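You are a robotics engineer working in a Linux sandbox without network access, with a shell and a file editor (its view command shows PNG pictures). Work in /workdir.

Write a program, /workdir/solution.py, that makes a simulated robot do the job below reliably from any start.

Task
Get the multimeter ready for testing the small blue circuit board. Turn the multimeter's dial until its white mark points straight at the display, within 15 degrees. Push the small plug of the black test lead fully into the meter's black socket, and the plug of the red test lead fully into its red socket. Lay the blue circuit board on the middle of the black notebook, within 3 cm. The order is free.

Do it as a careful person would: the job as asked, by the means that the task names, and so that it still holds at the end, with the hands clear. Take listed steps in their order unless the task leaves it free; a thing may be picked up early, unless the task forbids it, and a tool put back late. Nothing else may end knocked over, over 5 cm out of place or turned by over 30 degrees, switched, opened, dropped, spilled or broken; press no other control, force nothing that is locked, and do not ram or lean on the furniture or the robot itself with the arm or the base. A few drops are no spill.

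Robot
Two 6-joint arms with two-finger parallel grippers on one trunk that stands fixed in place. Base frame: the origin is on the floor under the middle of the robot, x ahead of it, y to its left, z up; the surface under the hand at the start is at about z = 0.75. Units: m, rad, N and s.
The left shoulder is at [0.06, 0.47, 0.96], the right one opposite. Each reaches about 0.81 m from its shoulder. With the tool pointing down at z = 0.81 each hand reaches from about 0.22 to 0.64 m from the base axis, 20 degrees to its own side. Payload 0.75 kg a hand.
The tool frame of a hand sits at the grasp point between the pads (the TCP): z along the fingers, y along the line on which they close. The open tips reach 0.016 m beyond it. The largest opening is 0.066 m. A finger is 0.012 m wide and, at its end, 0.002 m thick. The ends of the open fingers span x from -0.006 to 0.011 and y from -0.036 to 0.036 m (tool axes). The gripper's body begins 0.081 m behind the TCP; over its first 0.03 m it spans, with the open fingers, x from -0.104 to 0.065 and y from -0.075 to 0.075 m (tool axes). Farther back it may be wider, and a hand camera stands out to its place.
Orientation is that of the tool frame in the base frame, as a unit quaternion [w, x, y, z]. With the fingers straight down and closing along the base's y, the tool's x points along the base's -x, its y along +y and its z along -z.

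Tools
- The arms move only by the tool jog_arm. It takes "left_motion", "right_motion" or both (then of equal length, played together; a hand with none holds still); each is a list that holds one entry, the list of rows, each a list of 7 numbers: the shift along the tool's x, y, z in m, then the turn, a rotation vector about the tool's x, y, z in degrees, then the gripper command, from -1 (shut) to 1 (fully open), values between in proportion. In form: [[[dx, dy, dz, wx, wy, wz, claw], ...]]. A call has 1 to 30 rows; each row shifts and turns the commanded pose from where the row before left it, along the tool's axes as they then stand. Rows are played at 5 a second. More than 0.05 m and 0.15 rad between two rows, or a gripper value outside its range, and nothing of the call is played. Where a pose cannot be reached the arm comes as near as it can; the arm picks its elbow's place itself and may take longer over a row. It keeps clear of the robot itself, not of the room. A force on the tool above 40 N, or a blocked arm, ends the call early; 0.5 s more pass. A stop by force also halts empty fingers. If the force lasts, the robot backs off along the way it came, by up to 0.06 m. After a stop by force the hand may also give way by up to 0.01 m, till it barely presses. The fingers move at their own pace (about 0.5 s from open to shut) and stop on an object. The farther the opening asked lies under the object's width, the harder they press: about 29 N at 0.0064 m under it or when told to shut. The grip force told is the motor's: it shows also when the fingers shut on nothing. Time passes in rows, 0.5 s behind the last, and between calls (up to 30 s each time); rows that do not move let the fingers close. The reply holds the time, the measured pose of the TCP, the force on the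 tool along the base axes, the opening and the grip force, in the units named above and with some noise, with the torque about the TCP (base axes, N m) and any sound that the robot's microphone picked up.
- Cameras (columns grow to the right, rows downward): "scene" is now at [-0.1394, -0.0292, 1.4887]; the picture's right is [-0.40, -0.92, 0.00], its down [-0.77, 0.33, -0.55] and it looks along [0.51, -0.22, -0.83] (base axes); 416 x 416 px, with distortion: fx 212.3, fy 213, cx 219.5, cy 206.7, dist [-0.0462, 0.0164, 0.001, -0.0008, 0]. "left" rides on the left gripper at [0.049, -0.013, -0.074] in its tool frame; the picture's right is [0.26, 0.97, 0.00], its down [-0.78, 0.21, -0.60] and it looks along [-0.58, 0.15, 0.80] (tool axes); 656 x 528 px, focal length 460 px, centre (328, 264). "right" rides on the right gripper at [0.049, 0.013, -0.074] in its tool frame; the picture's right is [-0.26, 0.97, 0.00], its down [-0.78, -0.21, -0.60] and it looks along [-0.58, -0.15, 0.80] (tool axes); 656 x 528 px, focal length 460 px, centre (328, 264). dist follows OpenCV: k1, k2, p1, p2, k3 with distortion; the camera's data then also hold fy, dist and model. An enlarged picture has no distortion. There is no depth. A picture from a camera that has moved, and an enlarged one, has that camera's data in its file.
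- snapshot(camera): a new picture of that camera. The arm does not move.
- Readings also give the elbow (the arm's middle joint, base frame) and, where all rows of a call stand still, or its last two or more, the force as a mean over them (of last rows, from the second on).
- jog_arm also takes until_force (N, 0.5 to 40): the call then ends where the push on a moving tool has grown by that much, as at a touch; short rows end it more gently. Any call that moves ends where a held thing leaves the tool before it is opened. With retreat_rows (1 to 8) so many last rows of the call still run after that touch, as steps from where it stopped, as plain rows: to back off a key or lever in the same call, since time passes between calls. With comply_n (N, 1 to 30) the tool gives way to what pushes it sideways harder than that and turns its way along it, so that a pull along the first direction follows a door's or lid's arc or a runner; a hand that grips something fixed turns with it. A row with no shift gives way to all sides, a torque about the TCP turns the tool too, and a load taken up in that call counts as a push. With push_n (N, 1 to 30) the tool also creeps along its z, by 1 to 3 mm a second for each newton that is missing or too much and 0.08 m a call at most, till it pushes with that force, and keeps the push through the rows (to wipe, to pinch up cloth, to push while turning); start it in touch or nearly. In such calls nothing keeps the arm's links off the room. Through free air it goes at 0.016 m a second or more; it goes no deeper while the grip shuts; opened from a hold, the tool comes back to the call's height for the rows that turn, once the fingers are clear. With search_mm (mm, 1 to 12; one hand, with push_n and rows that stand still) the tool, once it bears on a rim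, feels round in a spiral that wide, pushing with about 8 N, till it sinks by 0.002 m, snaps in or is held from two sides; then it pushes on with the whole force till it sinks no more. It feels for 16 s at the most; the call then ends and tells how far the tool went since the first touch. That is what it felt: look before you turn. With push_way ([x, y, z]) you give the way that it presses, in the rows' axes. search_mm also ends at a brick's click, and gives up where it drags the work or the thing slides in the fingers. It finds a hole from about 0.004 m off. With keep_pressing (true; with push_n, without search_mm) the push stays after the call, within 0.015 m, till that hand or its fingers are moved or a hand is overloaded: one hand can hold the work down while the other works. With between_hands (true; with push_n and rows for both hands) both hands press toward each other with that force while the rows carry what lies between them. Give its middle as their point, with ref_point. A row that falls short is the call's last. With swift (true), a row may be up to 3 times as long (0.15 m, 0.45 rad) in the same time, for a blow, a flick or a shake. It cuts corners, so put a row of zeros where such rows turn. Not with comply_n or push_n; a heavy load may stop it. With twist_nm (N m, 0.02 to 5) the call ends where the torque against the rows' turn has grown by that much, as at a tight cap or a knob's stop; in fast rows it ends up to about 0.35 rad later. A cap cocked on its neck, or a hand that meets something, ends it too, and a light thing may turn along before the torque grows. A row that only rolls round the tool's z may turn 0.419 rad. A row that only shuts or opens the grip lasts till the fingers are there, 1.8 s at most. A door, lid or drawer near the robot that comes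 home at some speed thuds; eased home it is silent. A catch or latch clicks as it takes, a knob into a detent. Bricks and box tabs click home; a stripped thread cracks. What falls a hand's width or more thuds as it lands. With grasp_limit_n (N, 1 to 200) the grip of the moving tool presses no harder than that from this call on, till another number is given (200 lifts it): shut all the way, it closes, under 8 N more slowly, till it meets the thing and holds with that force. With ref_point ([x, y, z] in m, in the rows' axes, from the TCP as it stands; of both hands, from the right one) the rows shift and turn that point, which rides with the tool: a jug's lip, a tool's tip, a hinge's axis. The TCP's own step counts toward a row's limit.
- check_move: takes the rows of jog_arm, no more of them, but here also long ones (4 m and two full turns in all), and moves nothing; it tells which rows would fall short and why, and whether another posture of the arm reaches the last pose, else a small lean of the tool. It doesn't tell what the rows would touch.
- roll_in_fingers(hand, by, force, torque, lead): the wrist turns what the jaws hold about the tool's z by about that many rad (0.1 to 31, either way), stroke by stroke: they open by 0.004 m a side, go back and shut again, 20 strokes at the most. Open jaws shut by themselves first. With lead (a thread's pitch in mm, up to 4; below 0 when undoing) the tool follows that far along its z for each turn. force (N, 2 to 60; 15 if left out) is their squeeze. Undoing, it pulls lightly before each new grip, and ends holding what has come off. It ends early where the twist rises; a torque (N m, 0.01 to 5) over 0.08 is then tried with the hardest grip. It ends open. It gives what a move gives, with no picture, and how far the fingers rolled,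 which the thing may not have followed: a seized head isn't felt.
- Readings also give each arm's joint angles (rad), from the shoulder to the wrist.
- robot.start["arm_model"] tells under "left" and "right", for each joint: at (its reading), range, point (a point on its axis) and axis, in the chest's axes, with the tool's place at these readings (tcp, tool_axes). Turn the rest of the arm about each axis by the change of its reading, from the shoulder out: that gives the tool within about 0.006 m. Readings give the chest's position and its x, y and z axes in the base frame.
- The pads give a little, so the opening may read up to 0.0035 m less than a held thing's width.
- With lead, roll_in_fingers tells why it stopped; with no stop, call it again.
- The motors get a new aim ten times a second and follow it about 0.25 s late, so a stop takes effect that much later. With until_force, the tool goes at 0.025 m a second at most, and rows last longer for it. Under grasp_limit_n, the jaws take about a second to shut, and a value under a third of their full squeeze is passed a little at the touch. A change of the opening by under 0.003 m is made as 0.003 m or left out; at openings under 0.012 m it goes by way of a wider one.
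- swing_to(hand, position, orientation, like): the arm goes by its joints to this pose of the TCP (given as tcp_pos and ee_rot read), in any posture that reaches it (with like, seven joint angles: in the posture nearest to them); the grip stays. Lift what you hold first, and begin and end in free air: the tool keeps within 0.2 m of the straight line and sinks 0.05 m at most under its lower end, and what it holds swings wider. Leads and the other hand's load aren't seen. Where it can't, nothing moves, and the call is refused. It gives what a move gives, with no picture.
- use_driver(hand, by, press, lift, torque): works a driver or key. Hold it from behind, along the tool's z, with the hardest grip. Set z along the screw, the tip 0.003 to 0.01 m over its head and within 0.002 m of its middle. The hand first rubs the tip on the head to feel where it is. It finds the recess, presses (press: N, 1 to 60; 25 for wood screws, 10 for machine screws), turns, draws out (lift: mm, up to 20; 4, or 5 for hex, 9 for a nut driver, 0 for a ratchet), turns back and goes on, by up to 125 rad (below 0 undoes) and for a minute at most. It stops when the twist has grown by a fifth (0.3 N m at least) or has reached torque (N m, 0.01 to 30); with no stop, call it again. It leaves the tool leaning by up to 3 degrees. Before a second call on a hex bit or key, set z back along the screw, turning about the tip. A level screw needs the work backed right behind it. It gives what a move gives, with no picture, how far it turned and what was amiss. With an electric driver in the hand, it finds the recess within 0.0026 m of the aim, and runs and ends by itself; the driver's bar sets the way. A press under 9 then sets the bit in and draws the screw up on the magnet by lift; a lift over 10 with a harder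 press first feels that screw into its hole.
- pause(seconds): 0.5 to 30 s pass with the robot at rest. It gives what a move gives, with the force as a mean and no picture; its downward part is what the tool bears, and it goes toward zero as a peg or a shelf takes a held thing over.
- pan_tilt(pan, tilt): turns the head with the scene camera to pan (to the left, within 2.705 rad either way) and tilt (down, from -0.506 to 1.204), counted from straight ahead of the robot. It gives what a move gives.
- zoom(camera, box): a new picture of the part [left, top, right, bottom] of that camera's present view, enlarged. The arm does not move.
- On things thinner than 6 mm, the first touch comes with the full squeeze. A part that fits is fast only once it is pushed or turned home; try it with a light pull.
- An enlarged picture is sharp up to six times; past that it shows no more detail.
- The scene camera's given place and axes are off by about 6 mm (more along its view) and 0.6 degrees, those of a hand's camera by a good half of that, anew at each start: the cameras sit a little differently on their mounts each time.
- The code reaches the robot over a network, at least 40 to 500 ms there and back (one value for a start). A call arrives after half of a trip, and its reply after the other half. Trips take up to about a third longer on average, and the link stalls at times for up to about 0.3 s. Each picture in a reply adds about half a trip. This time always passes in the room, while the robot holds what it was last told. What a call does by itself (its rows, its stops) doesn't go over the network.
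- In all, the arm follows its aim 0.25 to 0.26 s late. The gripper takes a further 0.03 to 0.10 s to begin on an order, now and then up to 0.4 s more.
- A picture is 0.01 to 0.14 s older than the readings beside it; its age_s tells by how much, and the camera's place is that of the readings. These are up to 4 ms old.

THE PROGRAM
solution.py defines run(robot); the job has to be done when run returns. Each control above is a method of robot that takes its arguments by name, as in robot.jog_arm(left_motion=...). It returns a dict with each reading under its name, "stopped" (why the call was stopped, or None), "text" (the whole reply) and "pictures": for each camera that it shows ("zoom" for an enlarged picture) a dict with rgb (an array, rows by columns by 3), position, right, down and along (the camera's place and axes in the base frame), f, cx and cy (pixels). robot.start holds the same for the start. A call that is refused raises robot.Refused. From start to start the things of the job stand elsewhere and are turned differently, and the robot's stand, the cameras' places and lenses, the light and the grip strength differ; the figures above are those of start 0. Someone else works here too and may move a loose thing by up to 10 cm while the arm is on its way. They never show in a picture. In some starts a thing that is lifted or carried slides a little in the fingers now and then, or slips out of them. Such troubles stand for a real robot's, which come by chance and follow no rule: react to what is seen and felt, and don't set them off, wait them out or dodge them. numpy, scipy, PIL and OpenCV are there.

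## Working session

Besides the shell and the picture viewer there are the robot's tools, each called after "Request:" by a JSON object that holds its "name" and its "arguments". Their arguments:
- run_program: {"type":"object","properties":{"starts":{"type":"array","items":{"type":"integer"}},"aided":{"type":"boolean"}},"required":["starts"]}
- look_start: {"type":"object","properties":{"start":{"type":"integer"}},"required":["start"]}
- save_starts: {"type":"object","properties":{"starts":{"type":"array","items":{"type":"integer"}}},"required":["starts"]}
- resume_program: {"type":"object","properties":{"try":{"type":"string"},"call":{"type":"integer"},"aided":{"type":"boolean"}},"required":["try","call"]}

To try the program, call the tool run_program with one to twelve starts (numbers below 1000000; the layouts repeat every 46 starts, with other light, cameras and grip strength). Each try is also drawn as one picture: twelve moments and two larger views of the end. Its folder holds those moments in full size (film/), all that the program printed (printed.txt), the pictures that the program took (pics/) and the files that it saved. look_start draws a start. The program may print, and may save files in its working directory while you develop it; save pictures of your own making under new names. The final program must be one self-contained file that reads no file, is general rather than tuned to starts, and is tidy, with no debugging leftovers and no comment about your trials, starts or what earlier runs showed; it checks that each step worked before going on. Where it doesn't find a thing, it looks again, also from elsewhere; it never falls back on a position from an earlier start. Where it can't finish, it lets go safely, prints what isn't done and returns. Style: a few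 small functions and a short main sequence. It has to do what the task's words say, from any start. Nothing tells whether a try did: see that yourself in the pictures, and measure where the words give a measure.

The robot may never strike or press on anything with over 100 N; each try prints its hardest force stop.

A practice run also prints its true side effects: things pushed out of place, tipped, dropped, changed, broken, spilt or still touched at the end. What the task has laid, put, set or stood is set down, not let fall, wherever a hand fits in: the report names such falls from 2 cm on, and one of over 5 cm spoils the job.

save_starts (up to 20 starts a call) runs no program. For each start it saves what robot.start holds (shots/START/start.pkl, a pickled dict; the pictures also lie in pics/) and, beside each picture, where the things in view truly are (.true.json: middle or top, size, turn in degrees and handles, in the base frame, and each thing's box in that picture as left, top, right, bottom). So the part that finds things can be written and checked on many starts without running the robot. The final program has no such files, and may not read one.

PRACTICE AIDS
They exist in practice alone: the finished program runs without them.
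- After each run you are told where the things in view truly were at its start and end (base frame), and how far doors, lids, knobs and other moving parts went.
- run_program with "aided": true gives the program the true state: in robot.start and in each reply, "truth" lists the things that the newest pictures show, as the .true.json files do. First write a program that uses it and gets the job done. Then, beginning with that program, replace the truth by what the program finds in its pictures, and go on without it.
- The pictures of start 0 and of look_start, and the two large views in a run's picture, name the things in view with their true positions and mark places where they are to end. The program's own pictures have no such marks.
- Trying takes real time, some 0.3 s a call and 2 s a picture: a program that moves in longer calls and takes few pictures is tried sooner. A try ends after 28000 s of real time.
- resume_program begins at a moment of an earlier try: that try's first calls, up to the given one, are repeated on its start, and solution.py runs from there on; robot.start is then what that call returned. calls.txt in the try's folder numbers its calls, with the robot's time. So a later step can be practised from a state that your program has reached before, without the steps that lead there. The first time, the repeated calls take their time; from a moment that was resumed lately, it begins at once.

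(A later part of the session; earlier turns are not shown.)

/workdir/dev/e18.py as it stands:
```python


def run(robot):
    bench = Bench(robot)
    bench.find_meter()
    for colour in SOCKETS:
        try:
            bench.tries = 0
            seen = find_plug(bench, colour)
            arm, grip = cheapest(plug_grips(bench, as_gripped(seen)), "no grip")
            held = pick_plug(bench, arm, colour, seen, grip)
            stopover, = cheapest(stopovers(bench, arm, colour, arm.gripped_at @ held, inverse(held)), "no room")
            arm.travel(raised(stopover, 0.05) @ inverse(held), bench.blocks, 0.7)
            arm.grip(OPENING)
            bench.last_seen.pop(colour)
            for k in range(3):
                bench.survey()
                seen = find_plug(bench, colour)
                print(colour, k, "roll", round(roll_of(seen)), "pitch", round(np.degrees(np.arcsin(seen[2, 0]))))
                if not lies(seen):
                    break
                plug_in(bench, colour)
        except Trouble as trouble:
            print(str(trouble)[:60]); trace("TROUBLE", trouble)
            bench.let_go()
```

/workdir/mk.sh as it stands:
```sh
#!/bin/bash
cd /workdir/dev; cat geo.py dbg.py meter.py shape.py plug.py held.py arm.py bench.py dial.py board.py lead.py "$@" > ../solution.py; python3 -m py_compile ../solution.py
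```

```bash
cd /workdir; cat dev/lead.py dev/dial.py dev/board.py
```

```text
AWAY = {"red": 90, "black": -90}


def roll_of(plug):
    return np.degrees(np.arctan2(plug[2, 1], plug[2, 2]))


def lies(plug):
    return abs(roll_of(plug)) > 55


def as_gripped(plug):
    """The pose in which the plug is taken to be. Shutting fingers right one that leans; one that
    lies is rolled most of the way up and rights itself for the rest."""
    roll, pivot = roll_of(plug), frame(NECK if lies(plug) else 7 * MM * UP)
    return plug @ pivot @ turn("x", np.sign(roll) * 74 * lies(plug) - roll) @ inverse(pivot)


def opening_for(plug):
    return 16 * MM if lies(plug) else 24 * MM


def plug_grips(bench, plug):
    """Costs, arms and tool poses in the plug's frame for taking it across its lead: by its
    body, or where it lies by its sleeve."""
    for arm, flip, tilt in product(bench.arms, (180, 0), (12, 22, 2, -10, 32, -22)):
        grip = pinch(6 * MM * UP, flip, tilt)
        if lies(plug):
            grip = frame(NECK + [0.012, 0, 0]) @ turn("x", -50 * np.sign(roll_of(plug))) @ pinch(-3 * MM * UP, flip, tilt)
        pose = plug @ grip
        room = gap(apply(pose, finger_edges(opening_for(plug))), bench.blocks[1:])
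        if room > 2 * MM and arm.reaches(pose, bench.blocks) and arm.reaches(backed(pose, 0.033), bench.blocks):
            cost = abs(tilt - 2) / 10 if lies(plug) else abs(tilt - 12) / 40
            yield cost + flip / 900 + max(1 - room / 0.01, 0) + arm.strain(pose), arm, grip


def carry_cost(bench, arm, plug, place, grip):
    """The cost of taking a plug to a place: least where its lead runs back the way it came."""
    pose = place @ grip
    if not (arm.reaches(pose, bench.blocks, 2 * MM if lies(plug) else 0.012) and arm.reaches(raised(pose, 0.025), bench.blocks)):
        return np.inf
    change = np.degrees(arm.joints_for(pose) - arm.solve(plug @ grip)) * arm.sense
    turned = change[0] - change[5] + wrap(heading(place) - heading(plug) - change[0] + change[5])
    trail = apply(inverse(plug), place[:3, 3]) - [0.06, 0, 0]
    return ((turned - np.degrees(np.arctan2(-trail[1], -trail[0]))) / 120) ** 2 + 2 * arm.strain(pose)


def room_beside(other, pose):
    """How near the fingers at a pose come to a seated plug, both in the meter's frame."""
    tips = apply(pose, np.vstack([finger_edges(width) for width in (8 * MM, 14 * MM)]))
    spine = apply(other, np.linspace([0, 0, 0], [18 * MM, 0, 0], 7))
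    return norm((tips[tips[:, 2] < 17 * MM, None] - spine)[..., :2]).min(initial=1) - 4.5 * MM


def plug_plans(bench, colour, plug):
    """Costs, arms, grips and places in the meter's frame for taking the plug to its socket."""
    for (cost, arm, grip), swing in product(plug_grips(bench, plug), range(-90, 91, 15)):
        place = level(SOCKETS[colour], AWAY[colour] + swing)
        room = min([room_beside(other, place @ grip) for other in bench.seated.values()], default=1)
        if room > 0:
            patches = bench.in_sight(arm, bench.meter @ raised(place, 8 * MM) @ grip)
            cost += (swing / 150) ** 2 + max(1 - room / (4 * MM), 0) + max(1 - patches / 20, 0)
            yield cost + carry_cost(bench, arm, plug, bench.meter @ place, grip), arm, grip, place


def stopovers(bench, arm, colour, plug, grip):
    """Costs and poses on the bare desk where the plug can be stood and gripped anew."""
    target = plug[:3, 3] if lies(plug) else (apply(bench.meter, SOCKETS[colour]) + [0.3, 0, DESK]) / 2
    for place in sorted(bench.free_places(0.02), key=lambda place: norm(place - target))[:56:7]:
        cost, yaw = min((carry_cost(bench, arm, plug, level(place, yaw), grip), yaw) for yaw in range(0, 360, 30))
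        if cost < np.inf:
            onward = min((plan[0] for plan in plug_plans(bench, colour, level(place, yaw))), default=np.inf)
            yield 2 * cost + min(onward, 10) + 3 * norm(place - target), level(place, yaw)


def see_plug(arm, colour, guesses, reach):
    """The pose of a plug that is like one of the guesses, and its score. The guesses come in groups;
    the next one is tried where something like a plug shows, but not quite."""
    middle = apply(guesses[0][0], NECK)
    view = arm.look(middle, norm(apply(arm.pose, arm.lens.pose[:3, 3]) - middle) / (0.03 + 1.5 * reach))
    found = []
    for group, doubt in zip(guesses, (0, 0.28, 0.28)):
        score, plug = search_plug(view, colour, group, reach, arm.fingers)
        found.append((score - max(doubt, 0.28 * lies(plug)), plug))
        trace("see plug", colour, round(score, 2), show(plug), round(roll_of(plug)))
        if not 0.5 < score < 1.3:
            break
    score, plug = max(found, key=lambda entry: entry[0])
    keep("plug", view, P=plug, tool=arm.pose, width=arm.width, colour=colour)
    return score, plug


def see_held(arm, held, parts=PLUG + [PIN]):
    """The plug's pose in the fingers, from the last one."""
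    if not 4.5 * MM < arm.width < 11 * MM:
        arm.play([arm.aim] * 5)
    if not 4.5 * MM < arm.width < 11 * MM:
        raise Trouble("the plug is not in the fingers")
    view = arm.look(apply(arm.pose, TIP), 2.6)
    near = [arm.fingers[int(arm.lens.pose[1, 3] > 0)]]
    fits = []
    for slid in (0, 1.5 * MM, -1.5 * MM, 4 * MM, -4 * MM, 8 * MM):
        guess = arm.pose @ held @ frame(slid * UP)
        fits.append(fit_plug(view, guess, parts, near, [0.0015, 0.0007, 0.002, 0.02, 0.1, 0.1]))
        if len(fits) >= 3 and max(fit[0] for fit in fits) > 1.3:
            break
    score, plug = max(fits, key=lambda fit: fit[0])
    trace("see held", round(score, 2), np.round(step_to(arm.pose @ held, plug) * [1e3, 1e3, 1e3, 57, 57, 57], 1), arm.width)
    keep("held", view, P=plug, tool=arm.pose, width=arm.width, guess=arm.pose @ held)
    held = inverse(arm.pose) @ plug
    axis, side = held[:3, 2] * [1, 0, 1] / norm(held[::2, 2]), [0, np.sign(held[1, 1]), 0]
    return frame(held[:3, 3], np.column_stack([np.cross(side, axis), side, axis]))


def plug_guesses(bench, colour):
    """Where the plug was last seen, and then whatever is like it and could be gripped."""
    yield from [bench.last_seen[colour]] if colour in bench.last_seen else []
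    for view, hiders in bench.views():
        for score, guess in sorted(plug_likenesses(view, colour, hiders), key=lambda entry: -entry[0])[:3]:
            trace("guess", round(score, 2), show(guess))
            if score > 0.6 - 0.06 * bench.tries and any(any(plug_grips(bench, guess @ turned)) for turned in yawed(60, 180)):
                yield guess[:3, 3]


def find_plug(bench, colour):
    """Looks from near by at whatever may be the plug, till it is the plug, standing, leaning or lying."""
    tried, best = [np.zeros(3)], (0, None)
    for guess in plug_guesses(bench, colour):
        if norm(tried - guess).min() > 0.02:
            tried.append(guess)
            poses = [[frame([*guess[:2], DESK]) @ resting(yaw, roll) for yaw, roll in product(range(0, 360, 10), rolls)]
                     for rolls in ([0], [-35, 35], [-90, 90])]
            best = max(best, see_plug(bench.face(guess, 0.15), colour, poses, 0.025), key=lambda entry: entry[0])
            if best[0] > 0.92 + 0.2 * lies(best[1]):
                break
    if best[0] < 0.92:
        raise Trouble(f"the {colour} plug was not found")
    bench.last_seen[colour] = best[1][:3, 3]
    return best[1]


def pick_plug(bench, arm, colour, plug, grip):
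    """Takes the plug and lifts it; gives its pose in the fingers."""
    bench.take(arm)
    arm.travel(backed(as_gripped(plug) @ grip, 0.033), bench.blocks)
    arm.grip(opening_for(plug))
    for height, reach in [(0.013, 0.02), (0, 0.004)]:
        neck = frame(apply(plug, NECK))
        score, seen = see_plug(arm, colour, [[neck @ turn("z", yaw) @ inverse(neck) @ plug for yaw in (-12, -4, 4, 12)]], reach)
        if score < 0.7 or lies(seen) != lies(plug):
            raise Trouble(f"the {colour} plug is not where it was seen")
        plug = seen
        arm.settle(backed(as_gripped(plug) @ grip, height + 3 * MM * lies(plug)), 1.6 * MM)
    held = inverse(arm.pose) @ as_gripped(plug)
    held[1, 3] *= lies(plug)
    if lies(plug):
        arm.glide(as_gripped(plug) @ grip)
        keep("lying", arm.look(apply(arm.pose, TIP), 2))
    arm.grip(0)
    tell(arm, "plug shut")
    keep("lying", arm.look(apply(arm.pose, TIP), 2)) if lies(plug) else 0  # dbg
    arm.rise(0.025)
    return inverse(grip) if lies(plug) else see_held(arm, held)


def stand_plug(bench, arm, place, held):
    arm.travel(raised(place, 0.02) @ inverse(held), bench.blocks, 0.7)
    arm.settle(raised(place, 0.006) @ inverse(held), 2 * MM)
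    arm.glide(raised(place, -MM) @ inverse(held))
    tell(arm, "plug stood")
    keep("stood", arm.look(apply(arm.pose, TIP), 2))
    arm.release(16 * MM)
    keep("stood", arm.look())


def push_home(arm, base, socket, most):
    """Presses the held plug down, ever harder and against its drift, till it snaps in or is felt to miss."""
    rest, offs = np.array([arm.aim] * 2), []
    for force in range(6, most + 1, 4):
        drift = np.sum(np.subtract(offs, offs[:1]).reshape(-1, 3), 0) * [1, 1, 0]
        pressed = arm.snapped or arm.press(base, -force * UP - 1500 * drift, rest)
        offs.append(apply(arm.pose, base) - socket)
        trace("  press", force, np.round(offs[-1] * 1e3, 1), arm.force, arm.snapped)
        if force == 6: keep("touch", arm.look(apply(arm.pose, TIP), 2.6), tool=arm.pose, width=arm.width); keep("touchm", arm.look()); note("touch", off=offs[-1], base=base)  # dbg
        beside = len(offs) > 1 and offs[0][2] < 0 and norm(offs[0][:2]) > 1.5 * MM
        if arm.snapped or not pressed or beside or offs[-1][2] < -3 * MM or norm(offs[-1][:2]) > 5 * MM:
            break
    trace("PUSH", arm.name, round(arm.slack(arm.pose), 3), force, arm.snapped)
    arm.relax()


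def lookouts(bench, arm, pose):
    """Costs and poses near a given one, and turned like it, from which the multimeter shows well."""
    for shift in grid((-0.045, 0.045, 7), (-0.045, 0.045, 7), (0, 0, 1)):
        if arm.reaches(frame(shift) @ pose, bench.blocks, 0.006):
            yield 4 * norm(shift) + max(1 - bench.in_sight(arm, frame(shift) @ pose) / 32, 0), frame(shift) @ pose


def seat_plug(bench, arm, colour, place, held):
    """Brings the held plug over its socket and pushes it in. Gives its last pose in the fingers."""
    def over(height, shift=0.0):
        return bench.meter @ place @ frame([shift, 0, height]) @ inverse(held)

    arm.travel(*cheapest(lookouts(bench, arm, over(0.028)), "the socket is out of reach"), bench.blocks, 0.7)
    held = see_held(arm, held)
    bench.see_meter(arm)
    arm.glide(over(0.024))
    for shift, most in [(0, 34), (0, 34), (MM, 34), (-MM, 34), (0, 46)]:
        seen = False
        for height in (11 * MM, 6 * MM):
            arm.settle(over(height), 1.5 * MM, held[:3, 3])
            held = see_held(arm, held) if height > 0.01 else see_held(arm, held, PLUG)
            seen |= bench.glimpse_meter(arm)
            off = step_to(bench.meter @ place, arm.pose @ held)
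            trace("  over", np.round(off * [1e3, 1e3, 1e3, 57, 57, 57], 1))
            note("over", colour=colour, place=place, meter=bench.meter, plug=arm.pose @ held)
            arm.snapped |= norm(off[:3]) < 1.5 * MM
            tip = apply(inverse(held), TIP)
            if arm.snapped:
                break
            if not (abs(tip[0]) < 5 * MM and 3 * MM < tip[2] < 12 * MM and arm.reaches(over(0), bench.blocks, 0.004)):
                return held
        else:
            trace("BLIND") if not seen else 0
            arm.settle(over(3.5 * MM, shift), 0.5 * MM, held[:3, 3])
            arm.nudge(held[:3, 3], apply(over(1.0 * MM, shift), held[:3, 3]))
            push_home(arm, held[:3, 3], apply(over(0, shift), held[:3, 3]), most)
        if arm.snapped:
            bench.seated[colour] = place
            with suppress(Trouble): held = see_held(arm, held, PLUG); bench.glimpse_meter(arm); note("in", colour=colour, place=place, meter=bench.meter, plug=arm.pose @ held)  # dbg
            arm.release(14 * MM)
            break
    return held


def plug_is_in(bench, colour):
    """Whether the plug is seen to stand in its socket as it was pushed in."""
    for choice in range(3):
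        arm = bench.face(apply(bench.meter, [0, -0.02, 0]), 0.16, 22, choice=choice)
        bench.see_meter(arm)
        place = bench.meter @ bench.seated[colour]
        view = arm.look(apply(place, [0, 0, 8 * MM]), 3.5)
        score, plug = fit_plug(view, place, PLUG, arm.fingers, [0.0005, 0.0005, 0.0005, 0.02, 0.02, 0.1])
        trace("SEATED", colour, round(score, 2), np.round(step_to(place, plug) * [1e3, 1e3, 1e3, 57, 57, 57], 1))
        keep("seated", view, P=plug, tool=arm.pose, width=arm.width)
        if score > 0.6:
            return True
    return False


def precedence(bench, colour):
    """Least for the plug to be taken first: one near its socket, where the other lead would come to lie
    on it, or near the desk's edge, where the other lead could sweep it off."""
    try:
        plug = find_plug(bench, colour)[:3, 3]
    except Trouble:
        return np.inf
    return norm(plug - apply(bench.meter, SOCKETS[colour])) - 4 * max(PLATE_EDGE + 0.06 - plug[0], 0)


def plug_in(bench, colour):
    """True where the plug is seen in its socket; else takes it there, or stands it at a better place."""
    if colour in bench.seated and plug_is_in(bench, colour):
        return True
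    seen = find_plug(bench, colour)
    bench.seated.pop(colour, None)
    plug = as_gripped(seen)
    plans = [] if lies(plug) else [plan for plan in plug_plans(bench, colour, plug) if plan[0] < 3 + bench.tries]
    grips = [(*grip, None) for grip in plug_grips(bench, plug)]
    arm, grip, place = cheapest(plans or grips, f"the {colour} plug is out of reach")
    trace("PLAN", colour, round(min(p[0] for p in plans or grips), 2), arm.name, "flip", round(heading(grip) + 180) % 360, "tilt", round(-np.degrees(np.arcsin(grip[2, 0]))), "swing", "LYING" if lies(plug) else None if place is None else round(wrap(heading(place) - AWAY[colour])))
    held = pick_plug(bench, arm, colour, seen, grip)
    if place is not None:
        held = seat_plug(bench, arm, colour, place, held)
    if colour not in bench.seated:
        stopover, = cheapest(stopovers(bench, arm, colour, arm.gripped_at @ held, inverse(held)), "there is no room for a plug")
        trace("STOPOVER", show(stopover))
        stand_plug(bench, arm, stopover, held)
        bench.last_seen[colour] = stopover[:3, 3]
    return False


def dial_grips(bench, arm, mark):
    """Costs and poses that hold the dial's bar and can roll it to the display."""
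    roll = np.radians(wrap(mark - 90)) * arm.sense
    bar = bench.meter @ level([0, 0, 5 * MM], mark)
    for lean, flip in product(range(0, 30, 4), (0, 180)):
        outward = arm.bearing(bar[:3, 3])
        pose = frame(bar[:3, 3]) @ downward(outward, lean) @ turn("z", outward - heading(bar) + flip)
        pose = pose @ frame([0, 0, -TIP[2]])
        turned = pose @ turn("z", mark - 90)
        if all(arm.reaches(each, bench.blocks) for each in (raised(pose, 0.025), pose, turned)):
            first, last = arm.joints_for(pose)[5], arm.joints_for(turned)[5]
            if abs(last - first - roll) < 0.1:
                yield lean / 10 + 3 * arm.strain(pose) + abs(first + last) / 20, pose


def turn_dial(bench):
    """True where the dial's mark is seen to point at the display; else turns it there."""
    arm = bench.face(bench.meter[:3, 3], 0.16)
    mark = mark_direction(bench.see_meter(arm), bench.meter)
    if mark is not None:
        bench.dial_set = abs(mark - 90) < 8
    if bench.dial_set:
        return True
    if mark is None:
        raise Trouble("the dial's mark does not show")
    pose, = cheapest(dial_grips(bench, arm, mark), "the dial is out of reach")
    on_meter = inverse(bench.meter) @ pose
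    arm.travel(raised(pose, 0.025), bench.blocks)
    bench.see_meter(arm)
    arm.grip(0.022)
    arm.settle(bench.meter @ on_meter)
    arm.grip(0)
    tell(arm, "dial shut")
    if arm.width > 3 * MM:
        roll = np.eye(6)[5] * np.radians(wrap(mark - 90)) * arm.sense
        arm.press(TIP, -12 * UP, arm.aim + np.outer(np.linspace(-0.15, 1.1, 26).clip(0, 1), roll))
        tell(arm, "dial turned")
        arm.relax()
    arm.release(0.022)
    return False


def find_notebook(bench):
    score, notebook = spot_body(bench.desk, "dark", frame([0.55, 0, DESK]), NOTEBOOK, yawed(4, 180), 0.28, 3 * MM)
    trace("notebook", round(score, 2), show(notebook))
    if score < 0.6:
        raise Trouble("the notebook was not found")
    return notebook


def find_board(bench):
    """The blue board, on the desk or on the notebook, and the middle of the notebook's cover."""
    for view, hiders in bench.views():
        score, board = spot_body(view, "blue", frame([0.42, 0, DESK]), BOARD, yawed(10, 180), 0.3, 1.5 * MM, hiders)
        trace("board", round(score, 2), show(board))
        if score > 0.4:
            notebook = find_notebook(bench)
            if gap(board[:3, 3], [(notebook, NOTEBOOK[0].max(0))]) < 0:
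                board[:3, 3] = view.on_plane(view.project(board[:3, 3]), frame(COVER * UP)) + COVER * UP
            return board, np.r_[notebook[:2, 3], COVER]
    raise Trouble("the blue board was not found")


def see_board(arm, guess, reach):
    view = arm.look()
    score, board = spot_body(view, "blue", guess, BOARD, yawed(4, 180), reach, 0.7 * MM, arm.fingers)
    trace("see board", round(score, 2), show(board))
    keep("board", view, P=board, parts="BOARD")
    if score < 0.45:
        raise Trouble("the blue board is not where it was seen")
    return board, view


def beyond_board(spots):
    return np.max(abs(spots[..., :2]) - BOARD[0].max(0)[:2], -1)


def leads_round(view, board, hiders):
    """Points of the leads on the board and near it, in the board's frame."""
    image, seen = view.plan(raised(board, 2 * MM), (0.045, 0.04), 0.5 * MM, hiders)
    spots = plan_point(image, np.dstack(np.indices(seen.shape)[::-1]), 0.5 * MM)
    dark = seen & (image[..., 1] < 0.45 * np.percentile(image[..., 1], 70)) & (shade_of(image, "blue") < 0.3)
    pieces = cv2.connectedComponents(cv2.erode(np.uint8(dark), np.ones((3, 3))))[1]
    return spots[np.isin(pieces, pieces[(pieces > 0) & (beyond_board(spots) > 5 * MM)])][::3]


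def pinch(place, yaw, tilt):
    """The tool's pose with the lowest corner of the fingertips at the height of a place."""
    return frame(place + 5 * MM * np.sin(np.radians(abs(tilt))) * UP) @ downward(yaw, tilt) @ frame(-TIP)


def board_grips(bench, arm, board, leads):
    """Costs, poses and openings for taking the board by two edges, and their room from the leads."""
    for quarter, skew, tilt, along in product(range(4), (0, 18, -18, 33, -33), (15, 0, 28, 38), (0, -0.011, 0.011)):
        side, width = turn("z", 90 * quarter) @ frame([along, 0, 0]) @ turn("z", skew), (0.032, 0.042)[quarter % 2]
        pose, slant = board @ pinch(side[:3, 3], heading(side), tilt), np.radians(abs(skew))
        opening = width / np.cos(slant) + 0.01 * np.tan(slant) + 0.012
        if opening > OPENING or (skew and along) or gap(apply(pose, finger_edges(opening)), bench.blocks[1:]) < 2 * MM:
            continue
        if arm.reaches(pose, bench.blocks) and arm.reaches(raised(pose, 0.03), bench.blocks):
            room = norm(np.maximum(abs(apply(inverse(side), leads)) - [0, opening / 2, 0], 0)).min(initial=1)
            outward = abs(wrap(heading(board @ side) - arm.bearing(board[:3, 3])))
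            cost = 3 * max(1 - room / 0.012, 0) + abs(tilt - 15) / 50 + outward / 400 + 15 * abs(along) + slant
            yield cost + arm.strain(pose), pose, opening, room


def clearings(bench, arm, pose, leads):
    """Costs and poses for setting the board down near by, away from the leads."""
    tip = apply(pose, TIP) * [1, 1, 0] + DESK * UP
    away = (tip - leads.mean(0)) * [1, 1, 0]
    for place in bench.free_places(0.026):
        moved = frame(place - tip) @ pose
        if norm(place - tip) < 0.12 and arm.reaches(moved, bench.blocks):
            yield norm(place - tip - 0.05 * away / norm(away)), moved


def board_places(bench, arm, target, held):
    """Costs and poses for laying the held board down at a target, or a little short of it."""
    for tilt, aside, short in product(range(12, 41, 4), (0, -25, 25), (0, 8 * MM)):
        place = apply(level(target, arm.bearing(target)), [-short, 0, 0])
        pose = pinch(place, arm.bearing(target) + aside, tilt)
        pose = frame((place - apply(pose, held[:3, 3])) * [1, 1, 0]) @ pose
        if arm.reaches(pose, bench.blocks):
            yield tilt / 60 + arm.strain(pose) + 12 * short, pose


def carry_board(bench, arm, board, pose, opening, place):
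    arm.travel(raised(pose, 0.03), bench.blocks)
    pose = frame(see_board(arm, board, 0.008)[0][:3, 3] - board[:3, 3]) @ pose
    arm.grip(opening)
    arm.settle(raised(pose, 0.01), 1.5 * MM)
    arm.glide(raised(pose, -2 * MM))
    arm.grip(0)
    tell(arm, "board shut")
    if arm.width > 25 * MM:
        if norm(step_to(pose, place)[3:]) < 0.01 and gap(np.linspace(pose, place, 6)[:, :3, 3], bench.blocks[1:]) > 0.03:
            arm.glide(raised(pose, 5 * MM))
            arm.glide(raised(place, 8 * MM))
        else:
            arm.rise(0.02)
            arm.travel(arm.pose_at(arm.lifted(arm.solve(place), place[2, 3] + 0.022)), bench.blocks, 0.6)
        tell(arm, "board over")
        arm.glide(raised(place, -2 * MM))
        tell(arm, "board laid")
        keep("laid", arm.look())
    arm.release(opening)


def lay_board(bench, only_if_free=False):
    """True where the blue board is seen on the notebook's middle, or is left for later as a lead
    lies on it; else lays it there, or first draws it out from the leads."""
    board, middle = find_board(bench)
    if norm((middle - board[:3, 3])[:2]) < 0.02:
        return True
    arm = min(bench.arms, key=lambda arm: max(norm([middle, board[:3, 3]] - arm.shoulder)))
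    guess, (board, view) = board, see_board(bench.face(board[:3, 3], 0.17, arms=[arm]), board, 0.025)
    leads = leads_round(view, board, arm.fingers)
    pose, opening, room = cheapest(board_grips(bench, arm, board, leads), "the blue board is out of reach")
    tangled = room < 8 * MM or np.any(beyond_board(leads) < 2 * MM)
    trace("PLAN leads", len(leads), round(room, 3), tangled)
    if tangled and only_if_free:
        return True
    places = list(clearings(bench, arm, pose, apply(board, leads))) if tangled and bench.tries < 3 else []
    target = middle + (board - guess)[:3, 3]
    place, = cheapest(places or board_places(bench, arm, target, inverse(pose) @ board), "the notebook is out of reach")
    trace("PLAN board", arm.name, round(opening, 3), round(arm.slack(place), 3), show(pose), show(place))
    carry_board(bench, arm, board, pose, opening, place)
    return False
```

```bash
cd /workdir; cat dev/meter.py dev/shape.py dev/plug.py dev/held.py
```

```text
FACE_Z = DESK + 26 * MM
FACE_HALF = (34 * MM, 68 * MM)
FACE_PITCH = 0.25 * MM
BAR_TOP = 11 * MM
SOCKETS = {"red": np.array([14, -34, 0.7]) * MM, "black": np.array([14, -48, 0.7]) * MM}
# What is printed on the meter: word, left, right, foot and top in tenths of a mm from the dial's axis.
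WORDS = [("Corvitap", -221, -59, 586, 622), ("MX", 151, 221, 587, 621), ("CONT", -40, 41, 232, 254),
         ("20V", -206, -137, 159, 185), ("200", 132, 185, 162, 183), ("2V", -266, -220, 16, 42),
         ("20k", 203, 254, 19, 40), ("OFF", -208, -132, -185, -158), ("DIODE", 132, 211, -181, -162),
         ("250", -273, -211, -337, -310), ("V", -201, -173, -337, -310), ("MAX", -165, -82, -337, -310),
         ("V", -49, -20, -344, -313), ("DIGITAL", -241, -118, -422, -401), ("COM", -54, 35, -476, -450),
         ("MULTIMETER", -282, -74, -460, -437), ("2000", -275, -207, -496, -474), ("COUNT", -196, -82, -496, -474)]


def arc(x, y, radius, first=0, last=360):
    angles = np.radians(np.linspace(first, last, 40))
    return np.column_stack([x + radius * np.cos(angles), y + radius * np.sin(angles)])


def meter_sketch(half, pitch):
    """A drawing of the meter's face from straight above, in grey."""
    image = np.full((2001, 2001), 160, np.uint8)

    def line(points, grey=200, width=0.75):
        pixels = [np.int32(np.round(np.multiply(points, [10, -10]) + 1000))]
        cv2.polylines(image, pixels, False, grey, round(width * 10)) if width else cv2.fillPoly(image, pixels, grey)

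    def box(left, low, right, high):
        return [(left, low), (right, low), (right, high), (left, high), (left, low)]

    line(box(-33.3, -57.8, 33.3, 65.7), 62, 0)
    line(box(-24.5, 36.4, 24.5, 56.3), 160, 0)
    line(box(-29.4, -25.3, 29.4, 30.2))
    line([(20, -32.8), (25.5, -32.8), (25.5, -46.4), (20, -46.4)])
    for first, last in [(121, 193), (77, 103), (-13, 59), (-58, -32)]:
        line(arc(0, 0, 19.7, first, last), 170, 0.6)
    for angle in range(-45, 226, 45):
        line([arc(0, 0, radius, angle)[0] for radius in (17.2, 19)], 200, 1.0)
    for x, y, radius, grey in [(14, -34, 5.1, 100), (14, -34, 2.2, 10), (14, -48, 2.2, 10)]:
        line(arc(x, y, radius), grey, 0)
    for word, left, right, low, high in WORDS:
        text = cv2.putText(np.zeros((200, 1200), np.uint8), word, (20, 150), cv2.FONT_HERSHEY_SIMPLEX, 4, 150, 19)
        x, y, width, height = cv2.boundingRect(text)
        place = image[1000 - high:1000 - low, 1000 + left:1000 + right]
        place += cv2.resize(text[y:y + height, x:x + width], place.shape[::-1], interpolation=cv2.INTER_AREA)
    above = View(dict(rgb=np.dstack([image] * 3), position=UP, right=[1, 0, 0], down=[0, -1, 0], along=-UP,
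                      f=10000, cx=1000, cy=1000))
    return above.plan(np.eye(4), half, pitch)[0]


def detail(image, pitch, size):
    """Log brightness without what is wider than size."""
    grey = np.log(image.mean(-1) + 25)
    return grey - cv2.GaussianBlur(grey, (0, 0), size / pitch)


def subpixel_peak(scores):
    _, top, _, (x, y) = cv2.minMaxLoc(scores)
    if not (0 < x < scores.shape[1] - 1 and 0 < y < scores.shape[0] - 1):
        return 0.0, np.zeros(2)
    cuts = np.array([scores[y, x - 1:x + 2], scores[y - 1:y + 2, x]])
    bend = np.minimum(cuts[:, 0] - 2 * cuts[:, 1] + cuts[:, 2], -1e-6)
    return top, [x, y] + (cuts[:, 0] - cuts[:, 2]) / (2 * bend) - (len(scores) - 1) / 2


class Face:
    """The meter's face as a pattern of patches by which its pose is found in a picture."""

    PATCH = 16

    def __init__(self):
        self.pattern = detail(meter_sketch(FACE_HALF, FACE_PITCH), FACE_PITCH, 2 * MM)
        spots = plan_point(self.pattern, np.dstack(np.indices(self.pattern.shape)[::-1]), FACE_PITCH) / MM
        mask = (norm(spots) > 20) & (abs(spots[..., 0]) < 30.5) & (abs(spots[..., 1] - 4) < 58)
        corners = cv2.goodFeaturesToTrack(self.pattern, 120, 0.02, 12, mask=np.uint8(mask), blockSize=13)
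        self.corners = np.int32(corners[:, 0])
        self.points = plan_point(self.pattern, self.corners, FACE_PITCH)

    def matches(self, view, pose, reach):
        """Points of the face and the pixels at which the view shows them."""
        pad = round(reach / FACE_PITCH) + self.PATCH
        image, seen = view.plan(pose, np.add(FACE_HALF, pad * FACE_PITCH), FACE_PITCH)
        now = detail(image, FACE_PITCH, 2 * MM)
        pairs = []
        for corner in self.corners:
            x, y = corner
            patch = cv2.getRectSubPix(self.pattern, (2 * self.PATCH + 1,) * 2, (float(x), float(y)))
            window = now[y:y + 2 * pad + 1, x:x + 2 * pad + 1]
            score, shift = subpixel_peak(cv2.matchTemplate(window, patch, cv2.TM_CCOEFF_NORMED))
            if score > 0.62 and seen[int(y + pad + shift[1]), int(x + pad + shift[0])]:
                pairs.append([corner, corner + shift])
        points = plan_point(self.pattern, np.reshape(pairs, (-1, 2, 2)), FACE_PITCH)
        return points[:, 0], view.project(apply(pose, points[:, 1]))

    def track(self, view, pose, spread=(0.1, 0.1, 0.1, 0.3, 0.3, 0.3)):
        """The face's pose in the view, from a guess, and the number of patches that agree."""
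        guess, agree = pose, 0
        for reach in np.array([6, 3, 1.5, 1]) * MM:
            points, pixels = self.matches(view, pose, reach)
            if len(points) < 5:
                return guess, 0
            scale = norm(pose[:3, 3] - view.pose[:3, 3]) / view.f

            def misses(step):
                moved = nudged(pose, step)
                prior = step_to(guess, moved) / spread
                return np.r_[(view.project(apply(moved, points)) - pixels).ravel() * scale / (reach / 6), prior]

            fit = least_squares(misses, np.zeros(6), loss="cauchy", x_scale=[1, 1, 1, 20, 20, 20])
            pose = nudged(pose, fit.x)
            agree = np.sum(norm(view.project(apply(pose, points)) - pixels) * scale < 0.35 * MM)
        return pose, agree


def spot_meter(view, guess, reach, yaws, heights=(0,)):
    """Score and pose of the best likeness of the meter's face within reach of a guess."""
    def features(image):
        return np.tanh(4 * detail(cv2.GaussianBlur(image, (0, 0), 0.8), MM, 3 * MM))

    template, found = features(meter_sketch((0.05, 0.08), MM))[15:-15, 18:-18], []
    template -= template.mean()
    energy = np.sum(template ** 2)
    for plane in (raised(guess, height) for height in heights):
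        image, seen = view.plan(plane, (reach + 0.075,) * 2, MM)
        image = features(image) * seen
        for yaw in yaws:
            matrix = cv2.getRotationMatrix2D((np.array(image.shape) - 1) / 2, -float(yaw), 1)
            turned = cv2.warpAffine(image, matrix, image.shape)
            spread = cv2.boxFilter(turned ** 2, -1, template.shape[::-1], normalize=False)[65:-65, 32:-32]
            scores = cv2.matchTemplate(turned, template, cv2.TM_CCORR) / np.sqrt((spread + 0.1 * energy) * energy)
            _, score, _, pixel = cv2.minMaxLoc(scores)
            found.append((score, plane @ turn("z", yaw) @ frame(plan_point(scores, pixel, MM))))
    return max(found, key=lambda entry: entry[0])


def mark_direction(view, meter):
    """The yaw of the dial's white mark in the meter's frame, or None where it does not show."""
    yaws = np.arange(360)
    spots = grid((9 * MM, 14.5 * MM, 12), (-2 * MM, 2 * MM, 3), (BAR_TOP, BAR_TOP, 1))
    pixels = np.float32([view.project(apply(meter @ turn("z", yaw), spots)) for yaw in yaws])
    shade = cv2.remap(np.log(view.rgb.min(-1) + 25), pixels, None, cv2.INTER_LINEAR).reshape(-1, 3, 12)
    stripe = np.percentile(shade[:, 1] - np.maximum(shade[:, 0], shade[:, 2]), 25, axis=1)
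    stripe = gaussian_filter1d(stripe, 2, mode="wrap")
    trace("mark", np.argmax(stripe), round(stripe.max(), 2))
    return np.argmax(stripe) if stripe.max() > 0.15 else None


def ring(radius, level, axis=2, lift=0.0):
    """A circle round the z axis (or, raised by lift, round the x axis), given in mm."""
    x, y = arc(0, 0, radius, 0, 351).T
    points = [x, y, 0 * x + level] if axis == 2 else [0 * x + level, x, y + lift]
    return np.column_stack(points) * MM


def finger_parts(width):
    """The two fingers as convex point sets in the tool's frame."""
    half = width / MM / 2 + 1
    slices = [(-2.3, 7.9, 2.0, 16), (-11.0, 17.9, 18.0, -29)]
    finger = np.array([[x, half + y, z] for front, back, thick, z in slices
                       for x in (front, back) for y in (0, thick)]) * MM
    return [finger * [1, -1, 1], finger]


def finger_edges(width):
    """Points along the fingers' edges, from their tips to the gripper's body."""
    shares = np.r_[0:0.3:6j, 0.5:2.1:6j][:, None, None]
    return np.vstack([*np.vstack([part[:4] + shares * (part[4:] - part[:4]) for part in finger_parts(width)])])


def hull_of(view, points):
    pixels = view.project(points)
    order = cv2.convexHull(np.float32(pixels), returnPoints=False).ravel()
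    return np.r_[order, order[0]], pixels


def covered(view, parts, pixels, margin=0.0):
    """Which pixels lie within the outline of one of the convex parts."""
    inside = np.zeros(pixels.shape[:-1], bool)
    for part in parts:
        order, corners = hull_of(view, part)
        edges = np.diff(corners[order], axis=0)
        normals = edges[:, ::-1] * [1, -1] / (norm(edges)[:, None] + 1e-9)
        inside |= (pixels @ normals.T - np.sum(corners[order[:-1]] * normals, 1)).max(-1) < margin
    return inside


def outline(view, pose, parts, hiders=(), count=60):
    """Points of a body that form its outline in a view, and the outward normals there."""
    placed = [apply(pose, part) for part in parts]
    points, normals = [], []
    for k, part in enumerate(parts):
        order, corners = hull_of(view, placed[k])
        edges = np.diff(corners[order], axis=0)
        lengths = np.r_[0, np.cumsum(norm(edges))]
        stations = (np.arange(count) + 0.5) / count * lengths[-1]
        edge = edges[np.searchsorted(lengths, stations) - 1]
        on = np.column_stack([np.interp(stations, lengths, column) for column in part[order].T])
        pixels = view.project(apply(pose, on))
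        free = ~covered(view, placed[:k] + placed[k + 1:], pixels, 1) & ~covered(view, hiders, pixels, 3)
        free &= ((pixels > 2) & (pixels < view.size - 3)).all(1)
        points.append(on[free])
        normals.append((edge[:, ::-1] * [1, -1] / norm(edge)[:, None])[free])
    return np.vstack(points), np.vstack(normals)


def edges_near(shade, pixels, normals, reach):
    """How far along each normal the shade falls off most steeply, and by how much."""
    along = np.linspace(-reach, reach, 41)
    spots = np.float32(pixels[:, None] + normals[:, None] * along[:, None])
    profile = cv2.remap(shade, spots, None, cv2.INTER_LINEAR, borderMode=cv2.BORDER_REPLICATE)
    fall = -gaussian_filter1d(profile, 1.5, order=1, mode="nearest") * 3.8
    peak = np.argmax(fall * np.exp(-0.5 * (along / reach) ** 2), 1).clip(1, 39)
    low, top, high = (fall[range(len(peak)), peak + k] for k in (-1, 0, 1))
    fine = np.clip((low - high) / (2 * np.minimum(low - 2 * top + high, -1e-6)), -1, 1)
    return along[peak] + fine * reach / 20, np.clip(top, 0, None)


def fit_outline(view, shade, guess, parts, spread, reaches, hiders=()):
    """Moves a body from its guessed pose, by about `spread` at most, till its outline lies on the
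    edges of `shade` (1 on the body, 0 off it). Gives the pose and the share of outline that fits."""
    pose = guess
    scale = view.f / norm(apply(guess, parts[0][0]) - view.pose[:3, 3])
    for reach in np.multiply(reaches, scale):
        points, normals = outline(view, pose, parts, hiders)
        if len(points) < 10:
            return guess, 0.0
        pixels = view.project(apply(pose, points))
        smooth = cv2.GaussianBlur(shade, (0, 0), max(0.6, reach / 20))
        shifts, strength = edges_near(smooth, pixels, normals, max(reach, 5))
        weight = np.clip(strength / 0.25 - 0.3, 0, 1)

        def off(step):
            return np.sum((view.project(apply(nudged(pose, step), points)) - pixels) * normals, 1) - shifts

        def misses(step):
            soft = np.arcsinh(off(step) / (reach / 8)) * weight
            return np.r_[soft, step_to(guess, nudged(pose, step)) / spread]

        step = least_squares(misses, np.zeros(6), x_scale=np.array(spread), max_nfev=15).x
        fits = np.mean((abs(off(step)) < max(0.25 * MM * scale, 1.2)) * weight)
        pose = nudged(pose, step)
    return pose, fits


def block(length, width, height):
    return grid((-length / 2, length / 2, 2), (-width / 2, width / 2, 2), (0, height, 2)) * MM


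CAP = [ring(4.04, 14.95), ring(4.5, 14.38)]
PLUG = [np.vstack([ring(4.04, 0), ring(4.5, 0.57), *CAP]),
        np.vstack([ring(3.89, 2, 0, 10.5), ring(3.53, 11.95, 0, 10.5), ring(2.36, 17.8, 0, 10.5)])]
BOARD = [block(42, 32, 2)]
NOTEBOOK = [block(155, 210, 13)]
COVER = DESK + 13 * MM


def shade_of(rgb, colour):
    """1 where a picture has the colour, 0 where it has not."""
    red, green, blue = np.moveaxis(cv2.GaussianBlur(rgb, (0, 0), 0.6) + 12, -1, 0)
    redness = np.clip(((red - green) / (red + green) - 0.13) / 0.2, 0, 1)
    blueness = np.clip(((blue - red) / (blue + red) - 0.05) / 0.15, 0, 1) * np.clip((blue - green) / 15, 0, 1)
    greenness = np.clip(((green - red) / (green + red) - 0.17) / 0.15, 0, 1)
    brightness = red / np.percentile(red, 85)
    return {"red": redness, "blue": blueness,
            "black": np.clip((0.62 - brightness) / 0.3, 0, 1) * (1 - redness) * (1 - greenness),
            "dark": np.clip((0.85 - brightness) / 0.3, 0, 1) * (1 - redness) * (1 - blueness)}[colour]


def spot_body(view, colour, guess, parts, turns, reach, pitch, hiders=()):
    """Score and pose of the best likeness of a body's silhouette within reach of a guess."""
    plane = frame(guess[:3, 3])
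    shadows = [[view.on_plane(view.project(apply(guess @ turned, part)), plane)[:, :2] for part in parts]
               for turned in turns]
    side = int(max(abs(shadow).max() for shadow in sum(shadows, [])) / pitch) + 6
    image, seen = view.plan(plane, (reach + side * pitch,) * 2, pitch, hiders)
    shade = np.where(seen, shade_of(image, colour), 0.4).astype(np.float32)
    found = []
    for turned, shadow in zip(turns, shadows):
        mask = np.zeros((2 * side + 1,) * 2, np.uint8)
        for points in shadow:
            cv2.fillConvexPoly(mask, cv2.convexHull(np.int32((points * [1, -1] / pitch + side) * 16)), 1, shift=4)
        rim = cv2.dilate(mask, cv2.getStructuringElement(cv2.MORPH_ELLIPSE, (11, 11))) - mask
        scores = cv2.matchTemplate(shade, np.float32(mask / mask.sum() - rim / rim.sum()), cv2.TM_CCORR)
        _, score, _, pixel = cv2.minMaxLoc(scores)
        found.append((score, frame(plan_point(scores, pixel, pitch)) @ guess @ turned))
    return max(found, key=lambda entry: entry[0])


def yawed(step, last=360):
    return [turn("z", yaw) for yaw in range(0, last, step)]


def plug_likenesses(view, colour, hiders=()):
    """What looks like a plug in a wide view of the desk, as scores and poses."""
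    plane = frame([0.34, 0, DESK + 8 * MM])
    image, seen = view.plan(plane, (0.2, 0.4), MM, hiders)
    shade = shade_of(image, colour) * seen
    blobs = cv2.GaussianBlur(shade, (0, 0), 3.5) - cv2.GaussianBlur(shade, (0, 0), 14)
    rows, columns = np.nonzero((blobs == cv2.dilate(blobs, np.ones((15, 15)))) & (blobs > 0.25))
    places = apply(plane, plan_point(image, np.column_stack([columns, rows]), MM)) - 8 * MM * UP
    return [spot_body(view, colour, frame(place), PLUG, yawed(20), 12 * MM, 0.7 * MM, hiders) for place in places]


def edge_field(view, point):
    """Strength and doubled direction of a picture's edges, faint ones too, and the pixels a mm at a point."""
    scale = MM * view.f / norm(point - view.pose[:3, 3])
    smooth = cv2.GaussianBlur(np.sqrt(view.rgb + 4), (0, 0), max(0.1 * scale, 0.8))
    down, right = np.gradient(smooth * scale, axis=(0, 1))
    field = np.sum((right + 1j * down) ** 2, -1)
    field /= cv2.GaussianBlur(abs(field), (0, 0), 0.3 * scale) + 1.0
    return np.float32(np.dstack([field.real, field.imag])), scale


def edges_of(view, pose, layers):
    """Points and doubled normals of a body's outlines. A layer is a list of parts and what may hide them."""
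    points, normals = (np.vstack(each) for each in zip(*[outline(view, pose, *layer) for layer in layers]))
    return points, np.column_stack([normals[:, 0] ** 2 - normals[:, 1] ** 2, 2 * normals[:, 0] * normals[:, 1]])


def fit_edges(view, guess, layers, spread):
    """The mean edge strength and the pose, near a guess, at which a body's outlines lie best along edges."""
    (field, scale), random = edge_field(view, guess[:3, 3]), np.random.default_rng(0)
    mean, cover = np.zeros(6), np.diag(np.square(spread))
    for blur in np.geomspace(0.18, 0.05, 13):
        points, doubled = edges_of(view, nudged(guess, mean), layers)
        if len(points) < 30:
            return 0.0, guess
        steps = random.multivariate_normal(mean, cover, 2500)
        moved = points @ Rotation.from_rotvec(-steps[:, 3:]).as_matrix() + steps[:, None, :3]
        pixels = np.float32(view.project(apply(guess, moved)))
        found = cv2.remap(cv2.GaussianBlur(field, (0, 0), blur * scale), pixels, None, cv2.INTER_LINEAR)
        scores = np.mean(np.sum(found * doubled, -1), 1)
        best = steps[np.argsort(0.004 * norm(steps / spread) ** 2 - scores)[:30]]
        mean, cover = best.mean(0), 2.8 * np.cov(best.T)
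    return scores.max(), nudged(guess, mean)


PIN = np.vstack([ring(1.87, 0), ring(1.87, -10.3)])
NECK = np.array([0, 0, 11 * MM])
CORE = np.vstack([grid((0, 0, 1), (0, 0, 1), (3, 13, 3)), grid((6, 15, 4), (-1.5, 1.5, 2), (10.5, 10.5, 1))]) * MM


def plug_layers(parts, hiders):
    return [([part - NECK for part in parts], hiders)] + [([rim - NECK for rim in rims], (), 40) for rims in (CAP[:1], CAP)]


def fit_plug(view, guess, parts, hiders, spread):
    """A score and the plug's pose by its outline and its cap's rims, whatever lies behind it."""
    score, pose = fit_edges(view, guess @ frame(NECK), plug_layers(parts, hiders), np.array(spread))
    return score, pose @ frame(-NECK)


def resting(yaw, roll):
    """The pose of a plug that rests on the plane z = 0, rolled about its lead."""
    pose = turn("z", yaw) @ turn("x", roll)
    return frame(-apply(pose, NECK) * [1, 1, 0] - apply(pose, PLUG[0])[:, 2].min() * UP) @ pose


def search_plug(view, colour, guesses, reach, hiders):
    """The best score and pose of a plug that differs from one of the guesses by a shift within reach."""
    field, scale = edge_field(view, guesses[0][:3, 3])
    shade = np.float32(shade_of(view.rgb, colour))
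    near = cv2.dilate(shade, np.ones((int(2 * scale) | 1,) * 2))
    hidden = covered(view, hiders, np.dstack(np.indices(near.shape)[::-1]), scale / 2)
    field = cv2.GaussianBlur(field * (near * ~hidden)[..., None], (0, 0), 0.4 * scale)
    shade[hidden] = 0.9

    def sample(image, pose, points, shifts=np.zeros((1, 2))):
        pixels = np.float32(view.project(apply(pose, points)) + shifts[:, None])
        return cv2.remap(image, pixels, None, cv2.INTER_LINEAR)

    shifts, found = grid(*[(-reach, reach, int(reach / (0.3 * MM)))] * 2) * scale / MM, []
    for guess in guesses:
        neck = guess @ frame(NECK)
        points, doubled = edges_of(view, neck, plug_layers(PLUG, ()))
        scores = np.mean(np.sum(sample(field, neck, points[::2], shifts) * doubled[::2], -1), 1)
        scores *= 1 + sample(shade, guess, CORE, shifts).mean(1)
        way = view.on_plane(view.project(neck[:3, 3]) + shifts[np.argmax(scores)], frame(neck[:3, 3]))
        found.append((scores.max(), frame(way) @ guess))
    found = sorted(found, key=lambda entry: -entry[0])[:4]
    fits = [fit_plug(view, pose, PLUG, hiders, [MM, MM, MM, 0.12, 0.12, 0.08]) for _, pose in found]
    fits = [(score * (1 + sample(shade, pose, CORE).mean()) / 2, pose) for score, pose in fits]
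    return max(fits, key=lambda fit: fit[0])
```

```bash
cd /workdir; ./mk.sh xlib.py e18.py
```

```text
(no output)
```

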